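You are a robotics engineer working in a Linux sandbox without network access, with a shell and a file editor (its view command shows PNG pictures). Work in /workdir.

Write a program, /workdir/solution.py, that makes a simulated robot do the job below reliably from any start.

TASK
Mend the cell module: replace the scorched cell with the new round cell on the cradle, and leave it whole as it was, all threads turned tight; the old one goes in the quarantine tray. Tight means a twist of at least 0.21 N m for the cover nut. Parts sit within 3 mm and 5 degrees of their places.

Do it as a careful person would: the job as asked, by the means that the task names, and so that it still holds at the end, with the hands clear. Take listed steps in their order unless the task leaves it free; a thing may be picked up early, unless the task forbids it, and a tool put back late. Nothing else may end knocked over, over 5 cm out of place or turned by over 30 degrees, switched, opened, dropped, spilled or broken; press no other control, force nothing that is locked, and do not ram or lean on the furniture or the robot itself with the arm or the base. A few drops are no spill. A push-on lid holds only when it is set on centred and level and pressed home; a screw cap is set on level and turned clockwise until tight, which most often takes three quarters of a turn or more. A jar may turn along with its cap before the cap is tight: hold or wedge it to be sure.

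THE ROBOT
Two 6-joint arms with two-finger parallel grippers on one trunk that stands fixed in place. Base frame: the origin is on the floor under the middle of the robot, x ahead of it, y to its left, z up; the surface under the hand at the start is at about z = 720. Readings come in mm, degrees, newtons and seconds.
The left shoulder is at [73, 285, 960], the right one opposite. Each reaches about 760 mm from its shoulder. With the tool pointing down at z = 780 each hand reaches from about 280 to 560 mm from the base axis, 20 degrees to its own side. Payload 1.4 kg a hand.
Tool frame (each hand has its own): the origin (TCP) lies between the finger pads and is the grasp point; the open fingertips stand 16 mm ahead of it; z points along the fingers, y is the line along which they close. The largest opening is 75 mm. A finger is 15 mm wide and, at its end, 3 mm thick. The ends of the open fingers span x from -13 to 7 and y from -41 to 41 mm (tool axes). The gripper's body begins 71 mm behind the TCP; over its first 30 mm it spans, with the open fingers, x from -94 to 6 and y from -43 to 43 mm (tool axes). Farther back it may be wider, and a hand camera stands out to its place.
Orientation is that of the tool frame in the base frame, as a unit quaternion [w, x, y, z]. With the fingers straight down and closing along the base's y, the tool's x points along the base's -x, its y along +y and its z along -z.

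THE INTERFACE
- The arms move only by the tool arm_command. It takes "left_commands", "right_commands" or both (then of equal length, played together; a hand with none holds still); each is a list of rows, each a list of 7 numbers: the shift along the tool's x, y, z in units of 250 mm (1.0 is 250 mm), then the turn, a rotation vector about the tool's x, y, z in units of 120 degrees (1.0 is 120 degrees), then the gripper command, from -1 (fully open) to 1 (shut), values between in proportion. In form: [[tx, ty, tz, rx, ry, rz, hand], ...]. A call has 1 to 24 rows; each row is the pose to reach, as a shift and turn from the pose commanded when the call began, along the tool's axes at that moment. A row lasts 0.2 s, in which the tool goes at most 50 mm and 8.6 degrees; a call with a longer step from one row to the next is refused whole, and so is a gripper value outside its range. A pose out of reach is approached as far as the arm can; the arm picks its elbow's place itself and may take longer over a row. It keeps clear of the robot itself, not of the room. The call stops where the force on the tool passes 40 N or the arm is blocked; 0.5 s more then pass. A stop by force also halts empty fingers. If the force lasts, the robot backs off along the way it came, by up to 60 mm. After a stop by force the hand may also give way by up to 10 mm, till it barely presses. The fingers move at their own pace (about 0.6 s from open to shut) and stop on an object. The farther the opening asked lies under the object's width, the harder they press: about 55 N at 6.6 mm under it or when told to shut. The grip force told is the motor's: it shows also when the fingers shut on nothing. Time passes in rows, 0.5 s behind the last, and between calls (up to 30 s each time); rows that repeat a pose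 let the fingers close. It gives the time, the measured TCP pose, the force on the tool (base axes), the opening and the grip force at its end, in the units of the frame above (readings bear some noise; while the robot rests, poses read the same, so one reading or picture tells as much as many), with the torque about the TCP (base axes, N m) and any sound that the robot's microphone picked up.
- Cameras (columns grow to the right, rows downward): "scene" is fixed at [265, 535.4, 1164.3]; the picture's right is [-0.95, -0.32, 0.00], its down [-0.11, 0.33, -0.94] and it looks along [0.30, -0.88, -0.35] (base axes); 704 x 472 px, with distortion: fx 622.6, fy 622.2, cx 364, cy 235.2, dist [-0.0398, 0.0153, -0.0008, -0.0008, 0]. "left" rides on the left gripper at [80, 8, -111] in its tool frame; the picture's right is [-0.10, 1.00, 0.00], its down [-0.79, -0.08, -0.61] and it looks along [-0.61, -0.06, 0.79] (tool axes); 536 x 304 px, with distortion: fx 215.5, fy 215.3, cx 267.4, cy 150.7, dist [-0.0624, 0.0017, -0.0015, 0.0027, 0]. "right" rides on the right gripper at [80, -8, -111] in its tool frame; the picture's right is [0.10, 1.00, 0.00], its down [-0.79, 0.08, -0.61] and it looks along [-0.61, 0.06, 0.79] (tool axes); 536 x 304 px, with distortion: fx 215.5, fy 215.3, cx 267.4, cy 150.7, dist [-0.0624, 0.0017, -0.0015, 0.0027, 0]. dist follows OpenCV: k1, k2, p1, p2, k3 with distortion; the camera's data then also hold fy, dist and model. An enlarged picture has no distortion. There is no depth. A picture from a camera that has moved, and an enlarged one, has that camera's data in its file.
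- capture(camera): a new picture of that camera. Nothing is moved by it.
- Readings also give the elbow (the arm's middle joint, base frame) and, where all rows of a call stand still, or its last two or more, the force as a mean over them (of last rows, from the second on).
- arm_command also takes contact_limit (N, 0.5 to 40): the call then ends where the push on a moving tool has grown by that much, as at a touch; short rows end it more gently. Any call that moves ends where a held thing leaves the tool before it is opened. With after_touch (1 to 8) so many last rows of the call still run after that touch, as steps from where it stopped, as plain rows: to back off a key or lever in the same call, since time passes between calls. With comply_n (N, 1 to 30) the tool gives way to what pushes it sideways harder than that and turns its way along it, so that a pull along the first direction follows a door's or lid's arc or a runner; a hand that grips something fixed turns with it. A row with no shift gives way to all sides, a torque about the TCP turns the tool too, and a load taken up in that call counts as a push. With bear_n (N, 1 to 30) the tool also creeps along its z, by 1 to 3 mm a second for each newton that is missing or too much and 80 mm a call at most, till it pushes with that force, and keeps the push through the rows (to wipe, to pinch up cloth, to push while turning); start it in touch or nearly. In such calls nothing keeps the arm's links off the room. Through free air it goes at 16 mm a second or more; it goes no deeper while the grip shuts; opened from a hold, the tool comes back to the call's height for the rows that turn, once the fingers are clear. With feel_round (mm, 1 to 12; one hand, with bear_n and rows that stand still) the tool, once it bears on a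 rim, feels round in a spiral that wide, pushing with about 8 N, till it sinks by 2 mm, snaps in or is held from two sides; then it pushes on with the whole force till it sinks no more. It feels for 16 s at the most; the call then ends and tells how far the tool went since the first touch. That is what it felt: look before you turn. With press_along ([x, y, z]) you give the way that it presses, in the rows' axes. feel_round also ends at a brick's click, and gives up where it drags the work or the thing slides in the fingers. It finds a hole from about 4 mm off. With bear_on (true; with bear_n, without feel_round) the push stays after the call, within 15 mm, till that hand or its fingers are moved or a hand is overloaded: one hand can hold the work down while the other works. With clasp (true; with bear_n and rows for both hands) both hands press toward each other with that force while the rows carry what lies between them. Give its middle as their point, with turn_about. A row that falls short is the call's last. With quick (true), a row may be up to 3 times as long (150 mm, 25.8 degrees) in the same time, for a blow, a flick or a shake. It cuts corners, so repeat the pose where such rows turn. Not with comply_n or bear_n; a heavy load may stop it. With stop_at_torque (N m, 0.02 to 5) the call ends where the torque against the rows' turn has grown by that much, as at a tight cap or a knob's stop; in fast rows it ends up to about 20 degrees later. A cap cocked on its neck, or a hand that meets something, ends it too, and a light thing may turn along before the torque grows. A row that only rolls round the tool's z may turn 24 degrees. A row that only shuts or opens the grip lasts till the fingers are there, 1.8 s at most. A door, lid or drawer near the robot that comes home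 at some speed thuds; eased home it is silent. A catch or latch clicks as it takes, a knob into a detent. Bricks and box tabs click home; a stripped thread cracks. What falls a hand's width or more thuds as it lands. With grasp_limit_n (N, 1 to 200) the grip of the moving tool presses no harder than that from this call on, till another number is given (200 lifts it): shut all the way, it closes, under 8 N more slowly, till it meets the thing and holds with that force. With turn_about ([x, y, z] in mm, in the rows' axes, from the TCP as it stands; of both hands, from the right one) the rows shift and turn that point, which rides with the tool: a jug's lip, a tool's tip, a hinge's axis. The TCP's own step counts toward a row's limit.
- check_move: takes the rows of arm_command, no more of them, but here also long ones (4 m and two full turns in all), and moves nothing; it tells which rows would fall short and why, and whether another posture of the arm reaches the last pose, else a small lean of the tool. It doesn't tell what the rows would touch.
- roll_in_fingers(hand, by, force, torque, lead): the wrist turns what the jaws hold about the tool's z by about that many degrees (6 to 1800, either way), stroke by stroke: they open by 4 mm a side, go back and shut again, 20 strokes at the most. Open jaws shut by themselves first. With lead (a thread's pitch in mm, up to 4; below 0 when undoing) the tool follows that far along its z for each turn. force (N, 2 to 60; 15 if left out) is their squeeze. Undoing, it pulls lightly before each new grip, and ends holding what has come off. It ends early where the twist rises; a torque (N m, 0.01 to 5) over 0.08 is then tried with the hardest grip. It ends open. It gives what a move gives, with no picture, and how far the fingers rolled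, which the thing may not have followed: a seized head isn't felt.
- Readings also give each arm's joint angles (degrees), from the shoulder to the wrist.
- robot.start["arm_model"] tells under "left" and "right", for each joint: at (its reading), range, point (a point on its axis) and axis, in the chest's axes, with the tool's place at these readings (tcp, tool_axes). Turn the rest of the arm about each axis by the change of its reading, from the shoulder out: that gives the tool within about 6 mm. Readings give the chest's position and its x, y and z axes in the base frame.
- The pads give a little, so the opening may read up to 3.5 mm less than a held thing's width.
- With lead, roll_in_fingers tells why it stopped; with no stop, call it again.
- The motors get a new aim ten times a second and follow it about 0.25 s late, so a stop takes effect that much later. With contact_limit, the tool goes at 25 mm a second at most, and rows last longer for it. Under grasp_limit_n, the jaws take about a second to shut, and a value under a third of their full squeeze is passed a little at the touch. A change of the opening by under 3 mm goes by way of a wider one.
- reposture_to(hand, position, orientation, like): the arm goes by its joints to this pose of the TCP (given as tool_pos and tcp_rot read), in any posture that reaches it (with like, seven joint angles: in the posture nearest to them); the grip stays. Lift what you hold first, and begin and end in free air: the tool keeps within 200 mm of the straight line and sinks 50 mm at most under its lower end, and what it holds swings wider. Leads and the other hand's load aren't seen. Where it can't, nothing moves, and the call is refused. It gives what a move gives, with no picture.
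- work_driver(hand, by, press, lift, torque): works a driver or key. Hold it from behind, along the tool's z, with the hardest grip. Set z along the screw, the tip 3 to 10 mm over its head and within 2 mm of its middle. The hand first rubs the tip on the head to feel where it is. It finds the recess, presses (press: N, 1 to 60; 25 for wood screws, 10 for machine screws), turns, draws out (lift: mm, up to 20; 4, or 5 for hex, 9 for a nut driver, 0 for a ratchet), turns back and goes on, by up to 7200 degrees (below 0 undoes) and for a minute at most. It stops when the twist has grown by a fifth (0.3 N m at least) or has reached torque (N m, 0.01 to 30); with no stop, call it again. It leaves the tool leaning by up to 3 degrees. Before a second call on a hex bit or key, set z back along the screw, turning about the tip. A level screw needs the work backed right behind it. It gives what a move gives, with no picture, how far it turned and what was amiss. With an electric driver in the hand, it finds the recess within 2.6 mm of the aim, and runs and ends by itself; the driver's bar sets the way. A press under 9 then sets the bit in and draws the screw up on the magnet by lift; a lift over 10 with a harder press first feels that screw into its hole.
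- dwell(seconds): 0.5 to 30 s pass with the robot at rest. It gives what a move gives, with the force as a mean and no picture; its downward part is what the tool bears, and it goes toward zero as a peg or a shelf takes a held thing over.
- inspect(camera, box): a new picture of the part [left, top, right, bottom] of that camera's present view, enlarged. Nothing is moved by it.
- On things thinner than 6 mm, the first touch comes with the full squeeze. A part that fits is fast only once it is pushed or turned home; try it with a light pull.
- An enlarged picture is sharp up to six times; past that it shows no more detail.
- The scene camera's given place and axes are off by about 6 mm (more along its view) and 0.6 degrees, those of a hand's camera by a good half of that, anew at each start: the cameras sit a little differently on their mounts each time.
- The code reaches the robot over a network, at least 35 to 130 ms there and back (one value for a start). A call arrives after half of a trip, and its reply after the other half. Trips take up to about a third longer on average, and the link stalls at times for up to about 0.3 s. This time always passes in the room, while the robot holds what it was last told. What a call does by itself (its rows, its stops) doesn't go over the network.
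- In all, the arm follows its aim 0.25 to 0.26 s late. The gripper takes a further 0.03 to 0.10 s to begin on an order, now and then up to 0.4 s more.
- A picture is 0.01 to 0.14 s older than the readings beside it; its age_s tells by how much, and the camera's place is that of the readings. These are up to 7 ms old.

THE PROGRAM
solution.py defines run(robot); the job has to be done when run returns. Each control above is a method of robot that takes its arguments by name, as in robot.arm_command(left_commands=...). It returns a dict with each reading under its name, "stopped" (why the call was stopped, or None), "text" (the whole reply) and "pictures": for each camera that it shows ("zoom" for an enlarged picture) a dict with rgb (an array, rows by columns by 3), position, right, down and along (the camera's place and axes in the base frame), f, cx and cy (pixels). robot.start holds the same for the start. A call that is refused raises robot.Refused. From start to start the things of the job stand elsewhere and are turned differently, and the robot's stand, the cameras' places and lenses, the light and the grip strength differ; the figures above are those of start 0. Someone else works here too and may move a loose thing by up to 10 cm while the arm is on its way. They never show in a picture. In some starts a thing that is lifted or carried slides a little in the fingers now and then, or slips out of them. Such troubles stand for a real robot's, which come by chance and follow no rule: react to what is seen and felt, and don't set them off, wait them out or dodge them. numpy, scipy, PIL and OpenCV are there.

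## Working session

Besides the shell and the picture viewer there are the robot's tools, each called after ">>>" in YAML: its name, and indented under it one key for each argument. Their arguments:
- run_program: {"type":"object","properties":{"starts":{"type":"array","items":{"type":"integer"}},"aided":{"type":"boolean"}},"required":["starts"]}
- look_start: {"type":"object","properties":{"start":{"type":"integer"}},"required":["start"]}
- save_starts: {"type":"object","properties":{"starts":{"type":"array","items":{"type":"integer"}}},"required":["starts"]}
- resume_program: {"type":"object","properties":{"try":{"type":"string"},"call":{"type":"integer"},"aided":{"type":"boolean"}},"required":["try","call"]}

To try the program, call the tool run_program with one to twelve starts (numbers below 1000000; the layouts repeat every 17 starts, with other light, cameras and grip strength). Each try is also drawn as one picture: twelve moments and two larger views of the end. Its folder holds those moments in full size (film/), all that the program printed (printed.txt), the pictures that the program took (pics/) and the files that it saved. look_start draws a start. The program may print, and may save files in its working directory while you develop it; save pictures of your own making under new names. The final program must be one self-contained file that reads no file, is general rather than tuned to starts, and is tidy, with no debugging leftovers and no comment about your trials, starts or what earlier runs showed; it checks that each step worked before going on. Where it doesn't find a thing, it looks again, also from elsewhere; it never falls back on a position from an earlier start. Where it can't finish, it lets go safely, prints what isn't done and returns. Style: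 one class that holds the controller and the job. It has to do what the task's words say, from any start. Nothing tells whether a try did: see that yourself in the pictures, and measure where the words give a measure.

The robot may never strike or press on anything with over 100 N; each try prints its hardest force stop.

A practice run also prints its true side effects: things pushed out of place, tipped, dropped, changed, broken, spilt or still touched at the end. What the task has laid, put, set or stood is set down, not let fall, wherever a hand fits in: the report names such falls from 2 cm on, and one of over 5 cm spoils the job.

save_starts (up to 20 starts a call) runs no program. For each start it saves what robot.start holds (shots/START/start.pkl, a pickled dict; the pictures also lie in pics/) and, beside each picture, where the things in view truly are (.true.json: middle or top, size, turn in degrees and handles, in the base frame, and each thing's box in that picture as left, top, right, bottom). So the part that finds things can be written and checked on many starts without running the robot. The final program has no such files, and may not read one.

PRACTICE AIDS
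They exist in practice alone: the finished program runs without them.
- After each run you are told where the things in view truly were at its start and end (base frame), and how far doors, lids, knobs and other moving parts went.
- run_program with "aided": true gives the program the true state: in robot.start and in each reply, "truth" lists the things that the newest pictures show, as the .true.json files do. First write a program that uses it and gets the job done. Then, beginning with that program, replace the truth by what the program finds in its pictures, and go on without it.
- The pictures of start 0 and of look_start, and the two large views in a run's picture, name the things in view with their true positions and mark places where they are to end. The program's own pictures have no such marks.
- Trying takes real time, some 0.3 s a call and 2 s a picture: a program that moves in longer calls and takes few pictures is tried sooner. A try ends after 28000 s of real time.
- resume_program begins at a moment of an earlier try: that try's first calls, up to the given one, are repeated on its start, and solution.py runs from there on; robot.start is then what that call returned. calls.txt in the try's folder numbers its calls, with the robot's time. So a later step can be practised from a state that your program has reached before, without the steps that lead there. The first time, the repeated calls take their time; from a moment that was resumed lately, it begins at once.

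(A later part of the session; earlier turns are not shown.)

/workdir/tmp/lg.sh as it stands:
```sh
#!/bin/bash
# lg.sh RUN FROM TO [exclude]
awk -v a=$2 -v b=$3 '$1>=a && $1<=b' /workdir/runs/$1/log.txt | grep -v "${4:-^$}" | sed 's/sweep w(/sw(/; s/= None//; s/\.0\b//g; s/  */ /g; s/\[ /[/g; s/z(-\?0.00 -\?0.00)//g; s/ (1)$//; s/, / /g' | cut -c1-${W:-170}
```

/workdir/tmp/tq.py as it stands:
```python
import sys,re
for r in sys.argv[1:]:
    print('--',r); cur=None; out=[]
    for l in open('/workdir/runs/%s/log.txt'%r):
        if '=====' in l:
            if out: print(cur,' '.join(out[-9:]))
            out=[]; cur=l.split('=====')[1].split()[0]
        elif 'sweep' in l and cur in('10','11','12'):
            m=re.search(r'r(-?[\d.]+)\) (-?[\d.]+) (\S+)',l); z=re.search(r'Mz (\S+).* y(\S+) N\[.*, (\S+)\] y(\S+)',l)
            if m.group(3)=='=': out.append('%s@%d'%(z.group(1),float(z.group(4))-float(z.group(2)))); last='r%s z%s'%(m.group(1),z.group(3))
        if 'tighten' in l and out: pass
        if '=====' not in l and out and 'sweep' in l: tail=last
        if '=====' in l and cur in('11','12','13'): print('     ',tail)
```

```bash
cd /workdir; python3 tmp/tq.py 051_start55 051_start56 051_start58 051_start61; W=200 tmp/lg.sh 051_start56 320 400; cat src/72_line.py
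```

```text
-- 051_start55
10 0.16@114 0.22@101 0.22@94 0.24@87 0.25@83 0.28@79 0.25@76 0.29@72 0.29@69
      r-0.23 z833.0
11 0.16@84 0.18@81 0.18@78 0.34@59 0.34@47 0.41@35 0.47@30 0.47@27
      r-0.02 z833.0
12 0.36@69 0.50@68 0.32@68 0.63@58
      r-0.29 z833.0
-- 051_start56
10 0.21@152 0.21@149 0.28@141 0.23@139 0.26@133 0.27@130 0.28@127 0.31@124 0.32@122
      r-0.20 z833.0
11 0.18@42 0.22@40 0.22@37 0.30@18 0.43@3 0.42@0 0.42@-3 0.51@-6 0.48@-9
      r-0.01 z833.0
12 0.44@121 0.53@119 0.56@117
      r-0.22 z833.0
-- 051_start58
10 0.26@114 0.25@111 0.25@108 0.26@104 0.25@101 0.26@98 0.26@95 0.29@92 0.29@89
      r-0.31 z833.0
11 0.18@124 0.24@105 0.35@86 0.42@75 0.44@72 0.44@69 0.42@66 0.50@63 0.48@60
      r-0.06 z833.0
12 0.39@89 0.44@89 0.44@88 0.41@88 0.47@87 0.51@86
      r-0.36 z833.0
-- 051_start61
10 0.14@44 0.17@30 0.21@18 0.21@10 0.25@3 0.27@-1 0.27@-4 0.29@-7 0.30@-10
      r-0.20 z833.0
11 0.16@242 0.22@240 0.18@237 0.28@218 0.41@201 0.41@196 0.43@192 0.49@189 0.49@186
      r-0.02 z833.0
12 0.38@-11 0.51@-13 0.56@-15
      r-0.22 z833.0
320 718s glance R new cell = (<497.6 -5.6 765.3 h86.6 z(0.00 0.01)> 0.5) [0.99 90] T[493 -8 765] y106 t180
320 718s confirm new cell R module<497.2 -5.6 765 h86.6 >
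320 718s ===== 7 putting the lid back
320 718s plan lid [1] [20] = plan R G(-160 w54) <496.1 -24.3 720 h-93.4 > final True legs 1 (0)
320 718s take> R lid G(-160 w54)
323 723s examine R lid = <350.9 -22.3 646.8 h-93.4 z(0.01 -0.01)> [1.00 246] T[347 -26 742] y-94 t0
324 724s settle R = True err[1.4 -0.3 0.9] [-0.1 -0.2 -0.3] (0)
326 727s settle R = True err[0.5 -0.6 -0.7] [-0.2 0.2 -0.3]
327 728s close R lid G(-160 w54) gap 53.7 58
331 732s check_hold R = True [1.00 220] mid[2.9 0.1 16.8] ax[-0.35 -0.01 -0.94] gap 53.7 model[357.3 -21.5 755. ] T[352 -25 759] y-95 t0
331 732s take = True (11)
331 732s hover> R <496.1 -24.3 720 h-93.4 > [-109.81 6.44 6. ]
333 735s check_hold R = True [1.00 220] mid[2.9 -0.3 17. ] ax[-0.35 -0.01 -0.94] gap 53.7 model[389.5 -14.3 868.4] T[383 -17 873] y-94 t1
333 735s hover = <496.1 -24.3 720 h-93.4 > (2)
334 735s examine R module = <495.5 -22.4 719.7 h-93.6 z(0.01 -0.00)> [0.98 404] T[491 -26 776] y-94 t0
334 735s mate> R <0 0 0 h0 > 40
334 735s line_up> R <0 0 0 h0 > 40 0
337 746s compare R L = (<-5 3.2 57.5 h-0.9 z(0.01 -0.02)>) eye[-263. -25. 315.] base[0.88 127] part[0.89 181] seen[-4.4 1.6 129.5] believed[-2.4 1.5 130.5] rot[0.1 -0.1 -0.6]
340 755s compare R L = (<-3.9 4.7 59.7 h-0.5 z(0.00 -0.02)>) eye[-3. -296. 124.] base[0.97 618] part[0.61 150] seen[-3.7 3.1 131.7] believed[-2.2 2.6 130.8] rot[0. -0.4 -0.2]
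349 769s settle R = True err[0.9 0.3 1.1] [-0.3 -0.5 -0. ] (7)
349 769s line_up = <495.8 -24.2 719.6 h-93.2 > (15)
350 770s follow R = True <498.9 -21.2 758 h-93.2 z(-0.01 -0.01)> F[2. 0. 0.]
351 774s follow R = True <497.8 -20.7 757.4 h-93.2 z(-0.01 -0.01)> F[3. 1. -2.]
352 778s follow R = True <500.4 -19.7 755.1 h-93.2 z(-0.02 -0.02)> F[1. 1. 0.]
353 782s follow R = True <496.9 -20.9 747.7 h-93.1 z(-0.01 -0.01)> F[-13. -7. -2.]
354 783s follow R = True <500.9 -19.2 748.9 h-93.1 z(-0.02 -0.02)> F[2. 1. 2.]
355 787s follow R = True <502.5 -18.4 748.7 h-93.1 z(-0.02 -0.02)> F[13. 6. 1.]
356 790s follow R = True <502 -19.6 747.4 h-93.1 z(-0.03 -0.02)> F[-9. -4. -0.]
357 794s follow R = True <500.7 -18.5 748.1 h-93.8 z(-0.02 -0.02)> F[3. 1. 3.]
357 794s ease_down R 40 = False (8)
359 796s check_hold R = True [0.99 218] mid[3. 0. 16.6] ax[-0.35 -0.01 -0.94] gap 53.7 model[497.6 -22.2 862.4] T[492 -24 867] y-94 t1
359 796s line_up> R <0 0 0 h0 > 40 0
363 805s compare R L = (<-5.7 4.5 57.5 h-0.6 z(0.01 -0.02)>) eye[-304. -13. 322.] base[0.86 131] part[0.91 220] seen[-5. 3.1 129.5] believed[-3.5 2.2 130.7] rot[0. -0.5 -0.8]
366 815s compare R L = (<-6.1 5.6 59.3 h-0.4 z(0.01 -0.02)>) eye[14. -282. 109.] base[0.98 542] part[0.71 202] seen[-5.3 4.2 131.3] believed[-4.5 2.4 130.7] rot[-0.1 -0.5 -0.6]
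379 832s settle R = True err[1.4 0.9 1.8] [-0.1 -0.7 0.1] (11)
379 832s line_up = <495.3 -22.8 719.7 h-92.9 z(-0.00 -0.01)> (20)
380 834s follow R = True <501 -19.7 760.7 h-92.8 z(-0.02 -0.02)> F[2. 2. 2.]
381 837s follow R = True <500.7 -18.4 761 h-92.9 z(-0.02 -0.02)> F[10. 5. 1.]
382 841s follow R = True <500.9 -18.1 757.8 h-92.9 z(-0.02 -0.02)> F[4. 2. 1.]
383 842s follow R = True <500.3 -17.9 757.4 h-92.9 z(-0.02 -0.02)> F[2. 1. 2.]
384 846s follow R = True <498.6 -19 755.4 h-92.9 z(-0.02 -0.02)> F[-14. -7. -2.]
385 850s follow R = True <495.8 -20.6 748.4 h-93 z(-0.01 -0.01)> F[12. 7. -1.]
386 851s follow R = True <495.8 -21.6 744.5 h-93.1 z(-0.00 -0.01)> F[8. 4. 4.]
387 853s follow R = True <495.4 -20.7 740.5 h-93 z(-0.01 -0.01)> F[7. 4. 4.]
388 854s follow R = True <496.1 -21.4 738.1 h-93.1 z(-0.01 -0.02)> F[8. 5. 4.]
389 858s follow R = True <497.5 -21.4 738.2 h-93.2 z(-0.01 -0.02)> F[-7. -2. 2.]
390 862s follow R = True <497 -19.9 738.7 h-93.2 z(-0.02 -0.02)> F[-3. -1. 2.]
390 862s ease_down R 40 = False (11)
392 865s check_hold R = True [0.99 222] mid[6.1 -0.1 22.2] ax[-0.4 0. -0.92] gap 53.2 model[498.2 -23. 856.9] T[493 -25 862] y-93 t3
392 865s line_up> R <0 0 0 h0 > 40 0.8
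396 874s compare R L = (<-5.3 3.8 58.4 h-0.6 z(0.01 -0.03)>) eye[-261. 33. 326.] base[0.67 105] part[0.80 184] seen[-4.6 1.9 130.4] believed[-2.9 3.4 133.1] rot[0.3 -0.4 -0.6]
399 883s compare R L eye[-65. -274. 94.] base[0.97 596] part[0.59 148] seen[-4.5 3.9 134.2] believed[-2.5 3.3 133.1] rot[-0.1 -0.3 -0.8]

    # ------------------------------------------------------------ lining a held part up with the module

    def take_post(self, arm, known, size):
        """Bring the other arm's camera to where it adds most to what is known of the held part's place."""
        other, name, pose = self.other(arm), arm.held.name, self.tool(arm) @ arm.held.grasp
        look, screens = kind_of(name).look, self.screens(name, other.name)
        posts = self.viewpoints(other, carry(pose, corners(look)), 5000, 70, 380, 14)
        posts = posts[self.room(other, posts) > 40]
        eyes, best = (forward(other, posts) @ other.mount)[:, :3, 3], []
        weights = sight_weight(eyes - carry(pose, foot_of(name, pose)), size)
        for index in np.argsort(level_doubt(known + weights))[:80]:
            points = carry(pose, edges(look, carry(inv(pose), eyes[index]))[::3, :3])
            share = unscreened(points, eyes[index], screens).mean()
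            if share > 0.45:
                best.append((level_doubt(known + share ** 2 * weights[index]), index))
        for _, index in sorted(best)[:5]:
            if self.route(other, posts[index]) is not None:
                self.travel(other, posts[index])
                return True
        return False

    def compare(self, arm, viewer):
        """The held part's pose in the module's axes, and the ray to it, from one picture of both; or None."""
        name, module = arm.held.name, self.things["module"].pose
        kind, pose = kind_of(name), self.tool(arm) @ arm.held.grasp
        foot = carry(pose, foot_of(name, pose))
        around = foot + [(x, y, z) for x in (-45, 45) for y in (-45, 45) for z in (-30, 0)]
        view = self.snap(viewer, np.vstack([carry(pose, corners(kind.look)), carry(module, corners(BASE)) if name == "lid" else around]))
        offsets = np.vstack([np.zeros(3), 5 * np.eye(3), -5 * np.eye(3)])

        def best(name, shape, guess, spread, pivot):
            screens = self.screens(name, viewer.name)
            return max((fit_edges(view, shape, shift(*offset) @ guess, spread, 3, screens, carry(inv(guess), pivot)) for offset in offsets),
                       key=lambda fit: fit.count * fit.support)

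        base = best("module", self.look_of("module"), module, (4, 4, 4, 0.1, 0.1, 2), foot)
        part = best(name, kind.look, pose, (4, 4, 4, 0.5, 0.5, 1 if name == "lid" else 0.01), foot)
        if min(base.support, part.support) < 0.6 or base.count < 40 or part.count < 15:
            return None
        return inv(base.pose) @ part.pose, foot - view.pose[:3, 3]

    def line_up(self, arm, seat, mouth, scatter=0.0):
        """Bring the held part just over the mouth of its seat, by pictures from several sides; returns the seat's true pose."""
        name, grasp, module = arm.held.name, arm.held.grasp, self.things["module"].pose
        foot, size = foot_of(name, seat), 27.0 if name in NUTS else 55.0
        self.move(arm, shift(z=mouth + 10) @ module @ seat @ inv(grasp), 6)
        known, pull, turns = np.diag([0.1, 0.1, 0.3]), np.zeros(3), []
        for look in range(name == "lid", 4):
            if look and (level_doubt(known) < 0.65 or not self.take_post(arm, known, size)):
                break
            seen = self.compare(arm, self.other(arm) if look else arm)
            if seen is not None:
                measured, believed = (pose @ shift(*foot) for pose in (module @ seen[0], self.tool(arm) @ grasp))
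                weight = sight_weight(seen[1], size)
                known, pull = known + weight, pull + weight @ (measured - believed)[:3, 3]
                turns.append(angles(measured[:3, :3] @ believed[:3, :3].T))
        self.park(self.other(arm))
        rotation = turn(np.mean(turns, 0)) if name == "lid" and turns else np.eye(3)
        believed = self.tool(arm) @ grasp @ shift(*foot)
        measured = frame(rotation @ believed[:3, :3], believed[:3, 3] + np.linalg.solve(known, pull))
        pose = shift(*scatter * unit(self.random.normal(size=3) * (1, 1, 0))) @ believed @ inv(measured) @ module @ seat
        self.move(arm, shift(z=mouth + 4) @ pose @ inv(grasp), 4)
        self.settle(arm, shift(z=mouth + 3) @ pose @ inv(grasp), carry(grasp, foot), across=0.5, depth=1.5, tilt=0.5 if name == "lid" else 0.9)
        return pose
```

```bash
cd /workdir; W=150 tmp/lg.sh 051_start56 400 760 "settle\|line_up>" | cut -c1-150 | head -150
```

```text
401 888s compare R L = (<-4.5 5.4 62.7 h-0.5 z(0.01 -0.02)>) eye[39. -314. 211.] base[0.98 615] part[0.67 180] seen[-3.9 4.1 134.7] believed[-2.3 3.3 
408 901s line_up = <495.8 -24.4 719.2 h-93.1 z(0.00 -0.01)> (16)
409 902s follow R = True <500.1 -21.2 756.3 h-93 z(-0.02 -0.02)> F[4. 1. 2.]
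410 903s follow R = True <501.9 -20.9 756.4 h-93.1 z(-0.02 -0.02)> F[1. 1. 2.]
411 907s follow R = True <501.1 -20.3 755.4 h-93.1 z(-0.02 -0.02)> F[8. 5. 1.]
412 911s follow R = True <503 -19.1 753.2 h-93.1 z(-0.02 -0.02)> F[2. 2. 1.]
413 915s follow R = True <500.7 -19.7 750.5 h-93 z(-0.02 -0.02)> F[-10. -5. -2.]
414 918s follow R = True <501.6 -18.9 749.6 h-93 z(-0.02 -0.03)> F[13. 5. 1.]
415 922s follow R = True <503.2 -18.4 749.6 h-93 z(-0.03 -0.03)> F[-7. -2. 0.]
416 926s follow R = True <498 -20.5 745.2 h-93.5 z(-0.01 -0.02)> F[-2. -2. 1.]
417 927s follow R = True <498.4 -22.3 746.2 h-93.4 z(-0.01 -0.02)> F[-3. -1. 1.]
417 927s ease_down R 40 = False (9)
419 930s check_hold R = True [0.99 222] mid[5.9 -0.4 22.2] ax[-0.4 0. -0.91] gap 53.2 model[497.4 -23.4 860.3] T[492 -27 865] y-94 t1
422 938s compare R L = (<-5.8 4.7 59.8 h-0.6 z(0.01 -0.02)>) eye[-250. -2. 355.] base[0.85 76] part[0.91 194] seen[-5.1 3.4 131.8] believed[-3.9 2.5 1
425 947s compare R L = (<-6.3 4.6 61 h-0.4 z(0.01 -0.01)>) eye[13. -291. 184.] base[0.98 623] part[0.69 182] seen[-5.5 3.6 133. ] believed[-4.7 2.7 13
436 963s line_up = <494.8 -21.5 719.5 h-93.2 z(-0.00 -0.01)> (17)
437 964s follow R = True <499.1 -18.6 756.5 h-93.1 z(-0.02 -0.02)> F[3. 2. 3.]
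438 966s follow R = True <500.2 -17 757.5 h-93.1 z(-0.02 -0.02)> F[2. -0. 2.]
439 969s follow R = True <500.4 -16.7 756.3 h-93.4 z(-0.02 -0.02)> F[11. 5. -0.]
440 973s follow R = True <500.2 -17.2 752.8 h-93.2 z(-0.02 -0.02)> F[1. 1. 1.]
441 974s follow R = True <499.6 -17.7 750.3 h-93.1 z(-0.02 -0.02)> F[4. 1. 2.]
442 978s follow R = True <499.1 -17.9 748 h-93.2 z(-0.02 -0.02)> F[-12. -5. -2.]
443 982s follow R = True <500.7 -16.2 749 h-93.1 z(-0.02 -0.03)> F[12. 5. 2.]
444 986s follow R = True <504.7 -14.5 750.1 h-93 z(-0.04 -0.03)> F[-6. -2. 1.]
445 990s follow R = True <500.3 -16.5 748.1 h-93.5 z(-0.02 -0.03)> F[-1. -1. 3.]
445 990s ease_down R 40 = False (9)
447 992s check_hold R = True [0.95 213] mid[6. -0.1 21.9] ax[-0.41 0. -0.91] gap 53.2 model[498.1 -20.7 866.8] T[493 -23 872] y-94 t2
451 1000s compare R L = (<-6.6 4.9 58 h-0.9 z(0.02 -0.03)>) eye[-246. 26. 364.] base[0.72 87] part[0.77 170] seen[-5.4 2.5 130. ] believed[-5.3 3.9 13
454 1011s compare R L = (<-7.4 7.8 61.9 h-0.6 z(0.01 -0.02)>) eye[-3. -276. 101.] base[0.97 577] part[0.64 178] seen[-6.5 6.1 133.9] believed[-5.5 4. 
462 1023s line_up = <497.2 -24.7 719.1 h-92.8 z(0.00 -0.01)> (15)
463 1025s follow R = True <503.1 -19.7 760.6 h-92.9 z(-0.02 -0.02)> F[-0. 2. 1.]
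464 1028s follow R = True <502.5 -19.5 759.8 h-92.9 z(-0.02 -0.02)> F[9. 3. -0.]
465 1032s follow R = True <500.3 -21.1 755.2 h-92.9 z(-0.01 -0.02)> F[-7. -4. -2.]
466 1034s follow R = True <499.7 -20.4 752.6 h-92.9 z(-0.01 -0.02)> F[4. 1. 2.]
467 1037s follow R = True <501.5 -19.1 749.5 h-92.9 z(-0.02 -0.02)> F[-13. -7. -2.]
468 1039s follow R = True <501.2 -19.8 748.2 h-92.8 z(-0.01 -0.02)> F[-1. -1. 2.]
469 1042s follow R = True <502.7 -18.7 749.5 h-92.8 z(-0.02 -0.03)> F[12. 5. 1.]
470 1046s follow R = True <504 -18.2 749.4 h-92.8 z(-0.02 -0.03)> F[-9. -4. 0.]
471 1050s follow R = True <500.3 -19.6 747.6 h-93.2 z(-0.02 -0.02)> F[-2. -0. 4.]
471 1050s ease_down R 40 = False (9)
473 1052s check_hold R = True [0.99 221] mid[6.1 -0.4 21.9] ax[-0.41 0. -0.91] gap 53.2 model[499.8 -22.7 862.3] T[494 -25 867] y-93 t1
477 1061s compare R L = (<-5.2 3.9 54.5 h-0.6 z(0.00 -0.01)>) eye[-248. 9. 289.] base[0.82 75] part[0.94 236] seen[-5. 3.1 126.5] believed[-3.8 2.3 12
480 1070s compare R L = (<-5.7 4.6 56.2 h-0.2 z(0.01 -0.02)>) eye[-1. -279. 165.] base[0.98 597] part[0.64 155] seen[-5.3 3.4 128.2] believed[-4.3 2.4
491 1086s line_up = <497.2 -23.4 720 h-93.3 z(-0.00 -0.01)> (18)
492 1087s follow R = True <501.2 -19.1 754.8 h-93.1 z(-0.02 -0.02)> F[4. 2. 2.]
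493 1088s follow R = True <500.8 -21 750.9 h-93.2 z(-0.01 -0.02)> F[3. 2. 1.]
494 1090s follow R = True <500 -20.9 747.2 h-93.2 z(-0.01 -0.02)> F[7. 4. 5.]
495 1091s follow R = True <500.3 -20.9 746.8 h-93.2 z(-0.01 -0.02)> F[10. 4. 6.]
496 1095s follow R = True <505 -17 749.2 h-93.4 z(-0.03 -0.03)> F[12. 5. 1.]
497 1099s follow R = True <502.2 -19 747.5 h-93.3 z(-0.02 -0.02)> F[-4. -3. -0.]
498 1102s follow R = True <501.1 -19.3 746.8 h-93.8 z(-0.02 -0.02)> F[-13. -6. -1.]
499 1106s follow R = True <498.7 -18.8 748.3 h-93.6 z(-0.01 -0.03)> F[12. 5. 3.]
500 1110s follow R = True <506.3 -16.4 748 h-93.3 z(-0.03 -0.03)> F[-4. -1. 1.]
501 1114s follow R = True <501.3 -17.6 747.1 h-93.6 z(-0.02 -0.03)> F[1. 0. 3.]
501 1114s ease_down R 40 = False (10)
503 1116s check_hold R = True [0.99 222] mid[5.9 -0.3 22.2] ax[-0.43 0. -0.9 ] gap 53.2 model[500.3 -21.1 865.4] T[495 -23 870] y-93 t1
503 1116s PRINT Trouble with putting the lid back: the lid does not go home
503 1116s recover>
504 1117s anchor L
506 1119s anchor R
506 1119s put_aside> R
506 1119s hover> R <350 -25 648 h-93.6 >
508 1123s check_hold R = True [1.00 224] mid[6.1 -0.3 22.4] ax[-0.43 0. -0.9 ] gap 53.2 model[353.8 -18.7 774.3] T[349 -22 780] y-94 t1
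508 1123s hover = <350 -25 648 h-93.6 > (2)
508 1123s set_down> R <350 -25 648 h-93.6 >
513 1130s lower R = 6.6 err[6.2 6.5 6.8] F[-0.2 -0.9 2.2]
513 1130s release> R
518 1135s examine R lid = <354 -20.7 647.9 h-93.4 z(0.00 -0.01)> [1.00 241] T[349 -24 742] y-94 t0
518 1135s look_over_module>
520 1139s examine R module = <495.6 -24.9 720 h-93.3 > [0.91 494] T[491 -26 776] y-94 t0
521 1139s glance R new cell = (<496.3 -7.6 766.3 h86.7 z(-0.01 0.01)> 2) [1.00 107] T[493 -8 765] y106 t180
521 1139s confirm new cell R module<496.9 -6.1 765 h86.7 >
521 1139s plan lid [1] [20] = plan R G(-160 w54) <495.8 -24.9 720 h-93.3 > final True legs 1 (0)
521 1139s take> R lid G(-160 w54)
524 1144s examine R lid = <353.8 -20 647.7 h-93.4 z(0.00 -0.01)> [1.00 247] T[349 -24 742] y-94 t0
529 1150s close R lid G(-160 w54) gap 53.7 58
533 1154s check_hold R = True [1.00 214] mid[-5.1 -0.4 3.6] ax[-0.34 0. -0.94] gap 53.7 model[354.7 -22.1 766.1] T[349 -26 770] y-94 t0
533 1154s take = True (12)
533 1154s hover> R <495.8 -24.9 720 h-93.3 > [-109.81 6.39 6. ]
535 1157s check_hold R = True [0.98 209] mid[-5.3 -0. 3.4] ax[-0.34 0. -0.94] gap 53.7 model[385. -18.4 863.3] T[380 -21 867] y-93 t1
535 1157s hover = <495.8 -24.9 720 h-93.3 > (2)
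536 1157s examine R module = <495.1 -21.5 719.8 h-93.6 z(0.01 -0.01)> [0.96 449] T[491 -26 776] y-94 t0
536 1157s mate> R <0 0 0 h0 > 40
539 1168s compare R L = (<-0.2 0.3 50.9 h-0.5 z(-0.01 0.00)>) eye[-25. -262. 415.] base[0.92 413] part[0.81 121] seen[-0.8 0.5 122.9] believed[1.2 -0.
542 1178s compare R L = (<1.3 1.1 49.3 h-0.7 z(-0.01 -0.00)>) eye[-297. 16. 238.] base[0.76 67] part[0.92 228] seen[0.4 1. 121.3] believed[1.2 1. 122.
549 1190s line_up = <495.7 -23.2 719.6 h-93.1 z(0.00 -0.01)> (13)
550 1191s follow R = True <494.2 -21.8 753.4 h-92.9 z(0.00 -0.01)> F[4. 3. -0.]
551 1192s follow R = True <494.6 -21.7 748.7 h-92.9 z(0.00 -0.01)> F[7. 4. 4.]
552 1194s follow R = True <494.7 -21.7 748.4 h-93 z(0.00 -0.01)> F[7. 5. 6.]
553 1198s follow R = True <495.2 -20.9 749.3 h-93.3 z(-0.00 -0.01)> F[6. 2. 0.]
554 1201s follow R = True <496.1 -21.4 740.6 h-93.1 z(-0.00 -0.01)> F[-7. -2. -3.]
555 1203s follow R = True <495.5 -21.8 736.8 h-93.1 z(-0.00 -0.01)> F[10. 6. 6.]
556 1204s follow R = True <495.1 -21.2 736.4 h-93 z(-0.00 -0.01)> F[4. 2. 4.]
557 1208s follow R = True <496.9 -21.6 736.6 h-93.3 z(-0.02 -0.01)> F[-14. -6. 0.]
558 1212s follow R = True <497.3 -20.9 738.4 h-93.1 z(-0.02 -0.01)> F[12. 6. 1.]
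559 1215s follow R = True <498 -21.7 737.6 h-93.1 z(-0.01 -0.02)> F[-14. -6. 1.]
560 1219s follow R = True <496.8 -20.9 737 h-92.8 z(-0.01 -0.02)> F[0. 0. 4.]
560 1219s ease_down R 40 = False (11)
562 1222s check_hold R = True [0.96 204] mid[-5.3 -0.5 3.2] ax[-0.34 0. -0.94] gap 53.7 model[494.3 -24.9 853.7] T[488 -27 857] y-94 t1
565 1230s compare R L = (<-4 1.9 55.3 h-0.2 z(-0.01 -0.01)>) eye[-298. 30. 280.] base[0.83 138] part[0.80 190] seen[-4.6 1.5 127.3] believed[0.4 -0.2 
568 1240s compare R L = (<-0.6 0.8 51 h-0.5 z(-0.01 -0.00)>) eye[-2. -291. 117.] base[0.97 578] part[0.85 208] seen[-1.4 0.6 123. ] believed[-0.4 -0.1
571 1247s line_up = <494.6 -21.7 720.1 h-93.3 z(0.00 -0.01)> (9)
572 1248s follow R = True <494.6 -21.9 753.9 h-93.4 z(0.00 -0.01)> F[8. 6. 4.]
573 1250s follow R = True <494.3 -21.4 753.6 h-93.4 z(0.00 -0.01)> F[1. 2. 4.]
574 1254s follow R = True <494.9 -21.3 754.5 h-93.4 z(-0.01 -0.01)> F[-2. -2. -2.]
575 1257s follow R = True <495.6 -20.3 749 h-93.3 z(-0.00 -0.02)> F[-2. -1. 0.]
576 1259s follow R = True <494.8 -19.1 747.9 h-93.2 z(0.00 -0.02)> F[2. 0. 2.]
577 1262s follow R = True <495.5 -19.4 745.3 h-93.3 z(-0.01 -0.02)> F[-10. -5. -1.]
578 1266s follow R = True <496 -18.3 742.5 h-93.2 z(-0.01 -0.03)> F[12. 5. 0.]
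579 1270s follow R = True <496.8 -19.9 739 h-93.4 z(-0.00 -0.03)> F[-11. -6. -0.]
580 1271s follow R = True <495.9 -19.2 738.5 h-93.3 z(-0.00 -0.03)> F[-6. -6. 1.]
581 1275s follow R = True <495.7 -18.6 732.6 h-93.3 z(-0.00 -0.03)> F[0. -2. 1.]
582 1277s follow R = True <495.6 -18.6 732.1 h-93.3 z(-0.00 -0.03)> F[-9. -8. 0.]
582 1277s ease_down R 40 = False (11)
583 1280s MOVED module base [491. -27. 776. -94. 0.] -> [478. -40. 794. -94. 4.]
584 1280s check_hold R = True [0.99 210] mid[-5.3 -0.4 3. ] ax[-0.39 0. -0.92] gap 53.7 model[485.1 -31.9 843. ] T[480 -36 846] y-94 t6
585 1282s MOVED module base [478. -40. 794. -94. 4.] -> [479. -37. 786. -94. 3.]
587 1288s compare R L eye[-255. -2. 355.] base[0.12 14] part[0.87 140] seen[7.1 -6.7 95.2] believed[11.1 -10.6 97.2] rot[0. -0.1 0.2]
588 1296s MOVED module base [479. -37. 786. -94. 3.] -> [479. -38. 781. -94. 2.]
589 1298s MOVED module base [479. -38. 781. -94. 2.] -> [478. -37. 776. -95. 0.]
590 1298s compare R L eye[-22. -271. 340.] base[0.39 120] part[0.81 144] seen[16.6 -11.6 108.2] believed[12.1 -10.9 97.1] rot[-0.2 -1.2 0.9]
593 1308s compare R L eye[-249. 1. 362.] base[0.15 17] part[0.88 137] seen[7.3 -12. 97.7] believed[12. -11.4 98.6] rot[-0.1 -0.6 -0.5]
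607 1328s line_up = <496.5 -23 720 h-93.6 > (23)
608 1330s follow R = True <481.1 -33.5 753.4 h-93.2 z(0.05 0.03)> F[5. 1. 3.]
609 1331s follow R = True <481.8 -34 752.8 h-93.3 z(0.04 0.03)> F[9. 4. 7.]
610 1335s follow R = True <482.7 -33.3 753.8 h-93.4 z(0.03 0.03)> F[5. 2. 4.]
611 1339s follow R = True <481.9 -33.4 753.3 h-93.8 z(0.04 0.03)> F[-7. -5. 2.]
612 1342s follow R = True <480 -30.7 751 h-93.7 z(0.05 0.01)> F[-10. -6. 1.]
613 1346s follow R = True <480 -29.8 751.1 h-93.7 z(0.04 0.01)> F[10. 2. 2.]
614 1350s follow R = True <480.7 -31 749.7 h-93.8 z(0.04 0.01)> F[-14. -8. 2.]
615 1354s follow R = True <480.4 -30.3 748.8 h-93.8 z(0.04 0.01)> F[-9. -7. 3.]
615 1354s ease_down R 40 = False (8)
617 1356s check_hold R = True [0.97 206] mid[-4.9 -0.4 3.1] ax[-0.39 0. -0.92] gap 53.7 model[491.9 -27.2 857.4] T[487 -31 862] y-94 t2
620 1364s compare R L eye[-279. -0. 291.] base[0.20 23] part[0.90 189] seen[1.4 4.2 120.9] believed[2. -2.2 121.8] rot[0.2 -0.7 -1.6]
622 1369s compare R L eye[-271. -1. 222.] base[0.29 40] part[0.92 250] seen[-2.2 -1.7 122.8] believed[1.3 -1.7 122. ] rot[0.1 -0.8 -1.3]
624 1374s compare R L eye[-244. -14. 300.] base[0.31 40] part[0.90 161] seen[1.3 5.4 116.5] believed[1.1 -1.6 122.1] rot[0.2 -0.8 1. ]
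635 1390s line_up = <496.7 -21.1 720 h-93.6 > (18)
636 1391s follow R = True <499.4 -20.4 759.4 h-93.7 z(-0.01 -0.01)> F[10. 5. 5.]
637 1395s follow R = True <498.6 -20.9 759.7 h-93.7 z(-0.01 -0.01)> F[-1. 0. -2.]
638 1399s follow R = True <499.4 -19.6 760.3 h-93.8 z(-0.01 -0.01)> F[-2. -0. 2.]
639 1402s follow R = True <501.4 -20.3 759.4 h-94.3 z(-0.02 -0.01)> F[-13. -5. -1.]
639 1402s ease_down R 40 = False (4)
641 1404s check_hold R = True [0.97 206] mid[-5. -0.5 3. ] ax[-0.39 0. -0.92] gap 53.7 model[495.8 -22.8 856.2] T[489 -24 860] y-94 t1
645 1413s compare R L eye[-259. -20. 235.] base[0.37 68] part[0.91 215] seen[-1.5 5.3 116.6] believed[1. 1. 122.4] rot[0.2 -0.7 0.2]
647 1417s compare R L eye[-265. -15. 259.] base[0.35 59] part[0.91 212] seen[-2.2 6.6 119.8] believed[0.5 0.9 123.2] rot[0.2 -0.7 0.8]
649 1421s compare R L eye[-272. 18. 280.] base[0.25 35] part[0.91 211] seen[-4.7 1.7 124.1] believed[0.5 1.3 123.6] rot[0.2 -0.6 -0.7]
663 1441s line_up = <496.2 -20.6 720 h-93.6 > (22)
664 1442s follow R = True <497.8 -19.8 760.4 h-93.6 z(-0.01 -0.00)> F[1. 1. 3.]
665 1446s follow R = True <498.8 -18.7 760.1 h-93.6 z(-0.01 -0.01)> F[3. 1. -1.]
666 1450s follow R = True <499.8 -18.9 760.4 h-93.7 z(-0.02 -0.01)> F[-13. -6. -2.]
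```

```bash
cd /workdir; cat src/60_control.py; sed -n '/def slide/,$p' src/62_plan.py
```

```text
class CellModuleRepair:
    """Drives the two arms by their joints, keeps a map of the things on the table, and does the job."""

    def __init__(self, robot):
        self.robot = robot
        self.things, self.stands, self.drag = {}, [], {}
        self.random, self.reason, self.pocket = np.random.default_rng(0), None, None
        self.arms = [self.make_arm(name, side) for name, side in (("left", 1), ("right", -1))]
        self.read(robot.start)
        for arm in self.arms:
            arm.aim = arm.joints.copy()
            arm.lens = make_view(robot.start["pictures"][arm.name])
            arm.mount = arm.finger_mount = arm.given_mount = inv(arm.read_pose) @ arm.lens.pose

    def make_arm(self, name, side):
        start = self.robot.start
        points = np.array(start["arm_model"][name]["point"]) + start["chest position"]
        return SimpleNamespace(name=name, side=side, root=np.r_[points[0, :2], points[1, 2]], joints=None,
                               play=np.zeros(6), lag=FRICTION_LAG.copy(),
                               opening=OPENING, held=None, terms=USUAL_ERRORS, sightings=[])

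    # ------------------------------------------------------------ readings and motion

    def read(self, reply):
        for arm in self.arms:
            if f"{arm.name}_tool_pos" in reply:
                joints = np.delete(np.array(reply[f"{arm.name}_joint angles"], float), 2)
                if arm.joints is not None:
                    arm.play = np.clip(arm.play + (joints - arm.joints) / PLAY, -1, 1)
                arm.joints = joints
                arm.read_pose = frame(forward(arm, joints)[:3, :3], reply[f"{arm.name}_tool_pos"])
                arm.gap, arm.squeeze = reply[f"{arm.name}_finger_gap"], reply[f"{arm.name}_gripper_force"]
                arm.force, arm.moment = (np.array(reply[f"{arm.name}_{key}"], float) for key in ("wrist_force", "moment"))
        return reply

    def call(self, control, **arguments):
        return self.read(getattr(self.robot, control)(**arguments))

    @staticmethod
    def correction(arm, joints, play, terms=None):
        """What takes a pose as it is read to where it truly is."""
        return forward(arm, joints + joint_errors(arm, joints, play, terms)) @ inv(forward(arm, joints))

    def tool(self, arm):
        """The true pose of the tool."""
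        return self.correction(arm, arm.joints, arm.play) @ arm.read_pose

    def send(self, arm, aims, opening=None, **options):
        """Set the fingers, then give the motors these aims, a row each or more; False if it was stopped."""
        last, stride = forward(arm, arm.aim), 3 if options.get("quick") else 1
        poses = [] if opening is None else [last]
        arm.opening = arm.opening if opening is None else float(np.clip(opening, 0, OPENING))
        for pose in forward(arm, np.array(aims)):
            length, angle = apart(last, pose)
            count = int(np.ceil(max(length / 45, angle / 7.8, 1e-6) / stride))
            poses += [blend(last, pose, (step + 1) / count) for step in range(count)]
            last = pose
        for first in range(0, len(poses), 24):
            start = inv(forward(arm, arm.aim))
            rows = [np.r_[untwist(start @ pose) / np.repeat([250, 120], 3), 1 - 2 * arm.opening / OPENING].tolist()
                    for pose in poses[first:first + 24]]
            reply = self.call("arm_command", **{f"{arm.name}_commands": rows}, **options)
            if reply["stopped"] or "out of reach" in reply["text"]:
                arm.aim, self.reason = arm.joints.copy(), reply["stopped"] or "out of reach"
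                return False
            arm.aim = inverse(arm, poses[first:first + 24][-1])
        return True

    @staticmethod
    def lead(arm, joints, way):
        """How far the aims must lie from the joints to bear what is held and to move each joint its way."""
        load = np.r_[0, np.abs(gravity_load(arm, joints)), 0, 0]
        lead = way * (np.where(way > 0, arm.lag[0], arm.lag[1]) + LOAD_LAG * load)
        if arm.held:
            heights = forward(arm, joints + np.vstack([np.zeros(6), 0.1 * np.eye(6)]))[:, 2, 3]
            lead += np.degrees(kind_of(arm.held.name).weight * (heights[1:] - heights[0]) / np.radians(100) / STIFFNESS)
        return lead

    def follow(self, arm, path, opening=None, free=False, **options):
        """Follow a path of joint readings; if it runs through free air, learn the joints' friction from how it ends."""
        aims, trail = [], arm.joints.copy()
        for joints in path:
            trail = np.clip(trail, joints - 0.15, joints + 0.15)
            aims.append(joints + self.lead(arm, joints, (joints - trail) / 0.15))
        aims += aims[-1:] * (3 if options.get("quick") else 1)
        recent = path[-1] - (path[-4] if len(path) > 3 else arm.joints)
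        if not self.send(arm, np.clip(aims, JOINT_LOW + (0, 0, 3, 0, 0, 0), JOINT_HIGH), opening, **options):
            return False
        if free:
            short = np.clip(path[-1] - arm.joints, -0.5, 0.5)
            arm.lag += 0.15 * np.array([short * (recent > 0.4), -short * (recent < -0.4)])
            arm.lag = np.clip(arm.lag, FRICTION_LAG - 0.4, FRICTION_LAG + 0.4)
        return True

    def grip(self, arm, opening):
        self.send(arm, [arm.aim], opening)

    def anchor(self, arm):
        """Make the motors' aim known by naming the present pose as the one to reach."""
        pose = forward(arm, arm.joints)
        aim = arm.joints.copy()
        try:
            self.call("reposture_to", hand=arm.name, position=pose[:3, 3].tolist(), like=np.insert(aim, 2, 0).tolist(),
                      orientation=np.roll(Rotation.from_matrix(pose[:3, :3]).as_quat(), 1).tolist())
            arm.aim = aim
        except self.robot.Refused:
            pass

    # ------------------------------------------------------------ cameras

    def hand_view(self, arm, view):
        """Add the true place of the camera, and what its hand hides, to a picture just taken."""
        arm.read_pose = view.pose @ inv(arm.given_mount)
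        view.hand, view.read_pose, view.joints, view.play = arm.name, arm.read_pose, arm.joints, arm.play
        view.pose, view.hulls = self.camera(arm, view), self.hulls(arm)
        return view

    def camera(self, arm, view, values=None):
        """The true pose of a hand's camera when it took a picture."""
        terms, mount = (arm.terms, arm.mount) if values is None else values
        return self.correction(arm, view.joints, view.play, terms) @ view.read_pose @ mount

    def enlarge(self, camera, lens, pixels):
        """An enlarged picture of the part of a camera's view that holds these pixels."""
        low, high = np.clip(pixels.min(0), 0, lens.size), np.clip(pixels.max(0), 0, lens.size)
        half = lens.size / 2 * np.clip(((high - low) / lens.size).max(), 1 / 6, 1)
        middle = np.clip((low + high) / 2, half, lens.size - half)
        box = np.round(np.r_[middle - half, middle + half]).astype(int).tolist()
        return make_view(self.call("inspect", camera=camera, box=box)["pictures"]["zoom"])

    def snap(self, arm, points=None, border=8.0):
        """A picture from a hand's camera: the whole view, or enlarged on these points."""
        if points is None:
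            return self.hand_view(arm, make_view(self.call("capture", camera=arm.name)["pictures"][arm.name]))
        seen = carry(inv(self.tool(arm) @ arm.mount), points)
        pixels = project(arm.lens, np.vstack([seen + border * way for way in (X, -X, Y, -Y)]))
        pixels = pixels[pixels[:, 0] > -1e4] if (pixels[:, 0] > -1e4).any() else np.array([(0, 0), arm.lens.size])
        return self.hand_view(arm, self.enlarge(arm.name, arm.lens, pixels))

    def find_mount(self, arm):
        """Measure where the camera sits on the hand from its picture of the fingers."""
        shape = finger_outline(arm.gap)
        view = self.snap(arm, carry(self.tool(arm), np.vstack([rows[:, :3] for rows, _ in shape.marks])))
        view.hulls = []
        fits = [fit_edges(view, shape, self.tool(arm) @ shift(*offset), (4, 4, 4, 0.02, 0.02, 0.02), 6)
                for offset in np.vstack([np.zeros(3), 4 * np.eye(3), -4 * np.eye(3)])]
        fit = max(fits, key=lambda fit: fit.count)
        if fit.support > 0.8:
            arm.mount = arm.finger_mount = inv(fit.pose) @ view.pose
        return fit.support > 0.8

    def calibrate(self):
        """Fit the arms' joint errors and camera mounts, and the places where the module stood, to its sightings."""
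        pivot = shift(z=80)
        usual = np.r_[USUAL_ERRORS, np.zeros(6)]
        doubt = np.r_[[2.0] * 6, 0.06, 0.08, 0.5, 0.02 + 0.4 * PLAY, [0.5] * 3, [0.35] * 3]

        def unpack(values):
            errors = [(own[:15], twist(own[15:]) @ arm.finger_mount) for arm, own in zip(self.arms, values[:42].reshape(2, -1))]
            return errors, [level(*place) for place in values[42:].reshape(-1, 3)]

        def misses(values):
            errors, places = unpack(values)
            parts = [(values[:42] - np.tile(usual, 2)) / np.tile(doubt, 2)]
            for arm, own in zip(self.arms, errors):
                parts += [untwist(inv(places[stand] @ pivot) @ self.camera(arm, view, own) @ seen @ pivot) / noise
                          for view, seen, noise, stand in arm.sightings]
            return np.concatenate(parts)

        start = np.r_[usual, usual, np.ravel([(*pose[:2, 3], heading(pose[:3, 0])) for pose in self.stands])]
        errors, self.stands = unpack(least_squares(misses, start, loss="soft_l1", f_scale=2.0, ftol=1e-4).x)
        for arm, own in zip(self.arms, errors):
            arm.terms, arm.mount = own
        self.things["module"].pose = self.stands[-1]
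    def slide(self, arm, pose, pace=8.0, **options):
        """Move the tool to a true pose along a straight line."""
        start = self.tool(arm)
        length, angle = apart(start, pose)
        count = int(max(length, 3 * angle) / pace) + 1
        path = solve(arm, np.array([blend(start, pose, (step + 1) / count) for step in range(count)]))
        if leeway(path).min() < -8:
            raise Trouble(f"the {arm.name} arm cannot reach there")
        return self.follow(arm, path, **options)

    def draw_back(self, arm, length):
        """Move the tool back along itself, or else up or toward the shoulder, whichever is within reach."""
        start = self.tool(arm)
        ends = [start @ shift(z=-length), shift(z=length) @ start, shift(*length * unit(arm.root - start[:3, 3])) @ start]
        return self.slide(arm, next((end for end in ends if leeway(solve(arm, end)) > -3), ends[-1]), 4)

    def viewpoints(self, arm, points, count=600, near=70.0, far=220.0, lowest=33.0):
        """Joint readings, drawn at random, at which the hand's camera sees most of these points from a safe place."""
        middle, draw = points.mean(0), self.random.uniform
        facing = heading(middle - arm.root)
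        poses = np.array([pointing_down(middle, facing + draw(-25, 25), draw(-10, 50)) @ spin(X * draw(-20, 20))
                          @ spin(Z * draw(-100, 100)) @ shift(-80, 0, 111)
                          @ shift(*(111 + draw(near, far)) * np.array([draw(0.1, 0.6), draw(-0.35, 0.35), -1]))
                          for _ in range(count)])
        joints = solve(arm, poses)
        good = (leeway(joints) > 6) & (self.room(arm, joints, alone=True) > 45)
        lens = SimpleNamespace(**{**vars(arm.lens), "hulls": self.hulls(arm)})
        cameras = poses[good] @ arm.mount
        seen = in_sight(lens, carry(inv(cameras), points), 12).mean(-1)
        steep = unit(cameras[:, :3, 3] - middle)[:, 2]
        return joints[good][(seen > 0.85) & (steep > np.sin(np.radians(lowest)))]

    @staticmethod
    def hulls(arm):
        return [carry(inv(arm.mount), hull) for hull in hand_hulls(arm.gap)]

    def settle(self, arm, pose, point=(0, 0, 0), across=0.5, depth=1.5, tilt=0.8, tries=12):
        """Bring the tool close to a true pose, judged at a point that rides with it; the wrist takes up small errors.

        Small steps of the joints scatter, so the tolerances grow from try to try. False if it did not get there.
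        """
        weights = 1 / np.array([across, across, depth, tilt, tilt, 0.6 * tilt])
        extra = np.zeros(6)

        def miss(tool):
            return weights * np.r_[carry(pose, point) - carry(tool, point), angles(pose[:3, :3] @ tool[:3, :3].T)]

        for attempt in range(tries):
            tool, before = self.tool(arm), arm.joints
            error = miss(tool)
            if max(norm(error[:2]), np.abs(error[2:]).max()) < 1 + 0.02 * attempt ** 2:
                return True
            nudged = forward(arm, before + 0.1 * np.eye(6)) @ inv(forward(arm, before)) @ tool
            slopes = np.array([error - miss(other) for other in nudged]).T / 0.1
            moving = np.ones(6, bool)
            for _ in range(6):
                step = np.linalg.lstsq(np.vstack([slopes * moving, np.diag(0.1 / LEAST_STEP)]), np.r_[error, np.zeros(6)], None)[0]
                short = np.where(moving, np.abs(step) / LEAST_STEP, np.inf)
                if short.min() >= 1:
                    break
                moving[short.argmin()] = False
            way = np.sign(step) * moving
            wanted = step * moving + (way - arm.play) * np.abs(way) * np.maximum(arm.terms[9:15], 0)
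            if not self.send(arm, [before + wanted + self.lead(arm, before, way) + way * extra] * 2):
                raise Trouble(f"the {arm.name} hand was stopped: {self.reason}")
            gone = (arm.joints - before) * way
            extra += 0.15 * moving * (gone < 0.4 * np.abs(wanted)) - 0.5 * np.clip(gone - np.abs(wanted) - 0.1, 0, 0.6)
        return np.abs(miss(self.tool(arm))).max() < 2
```

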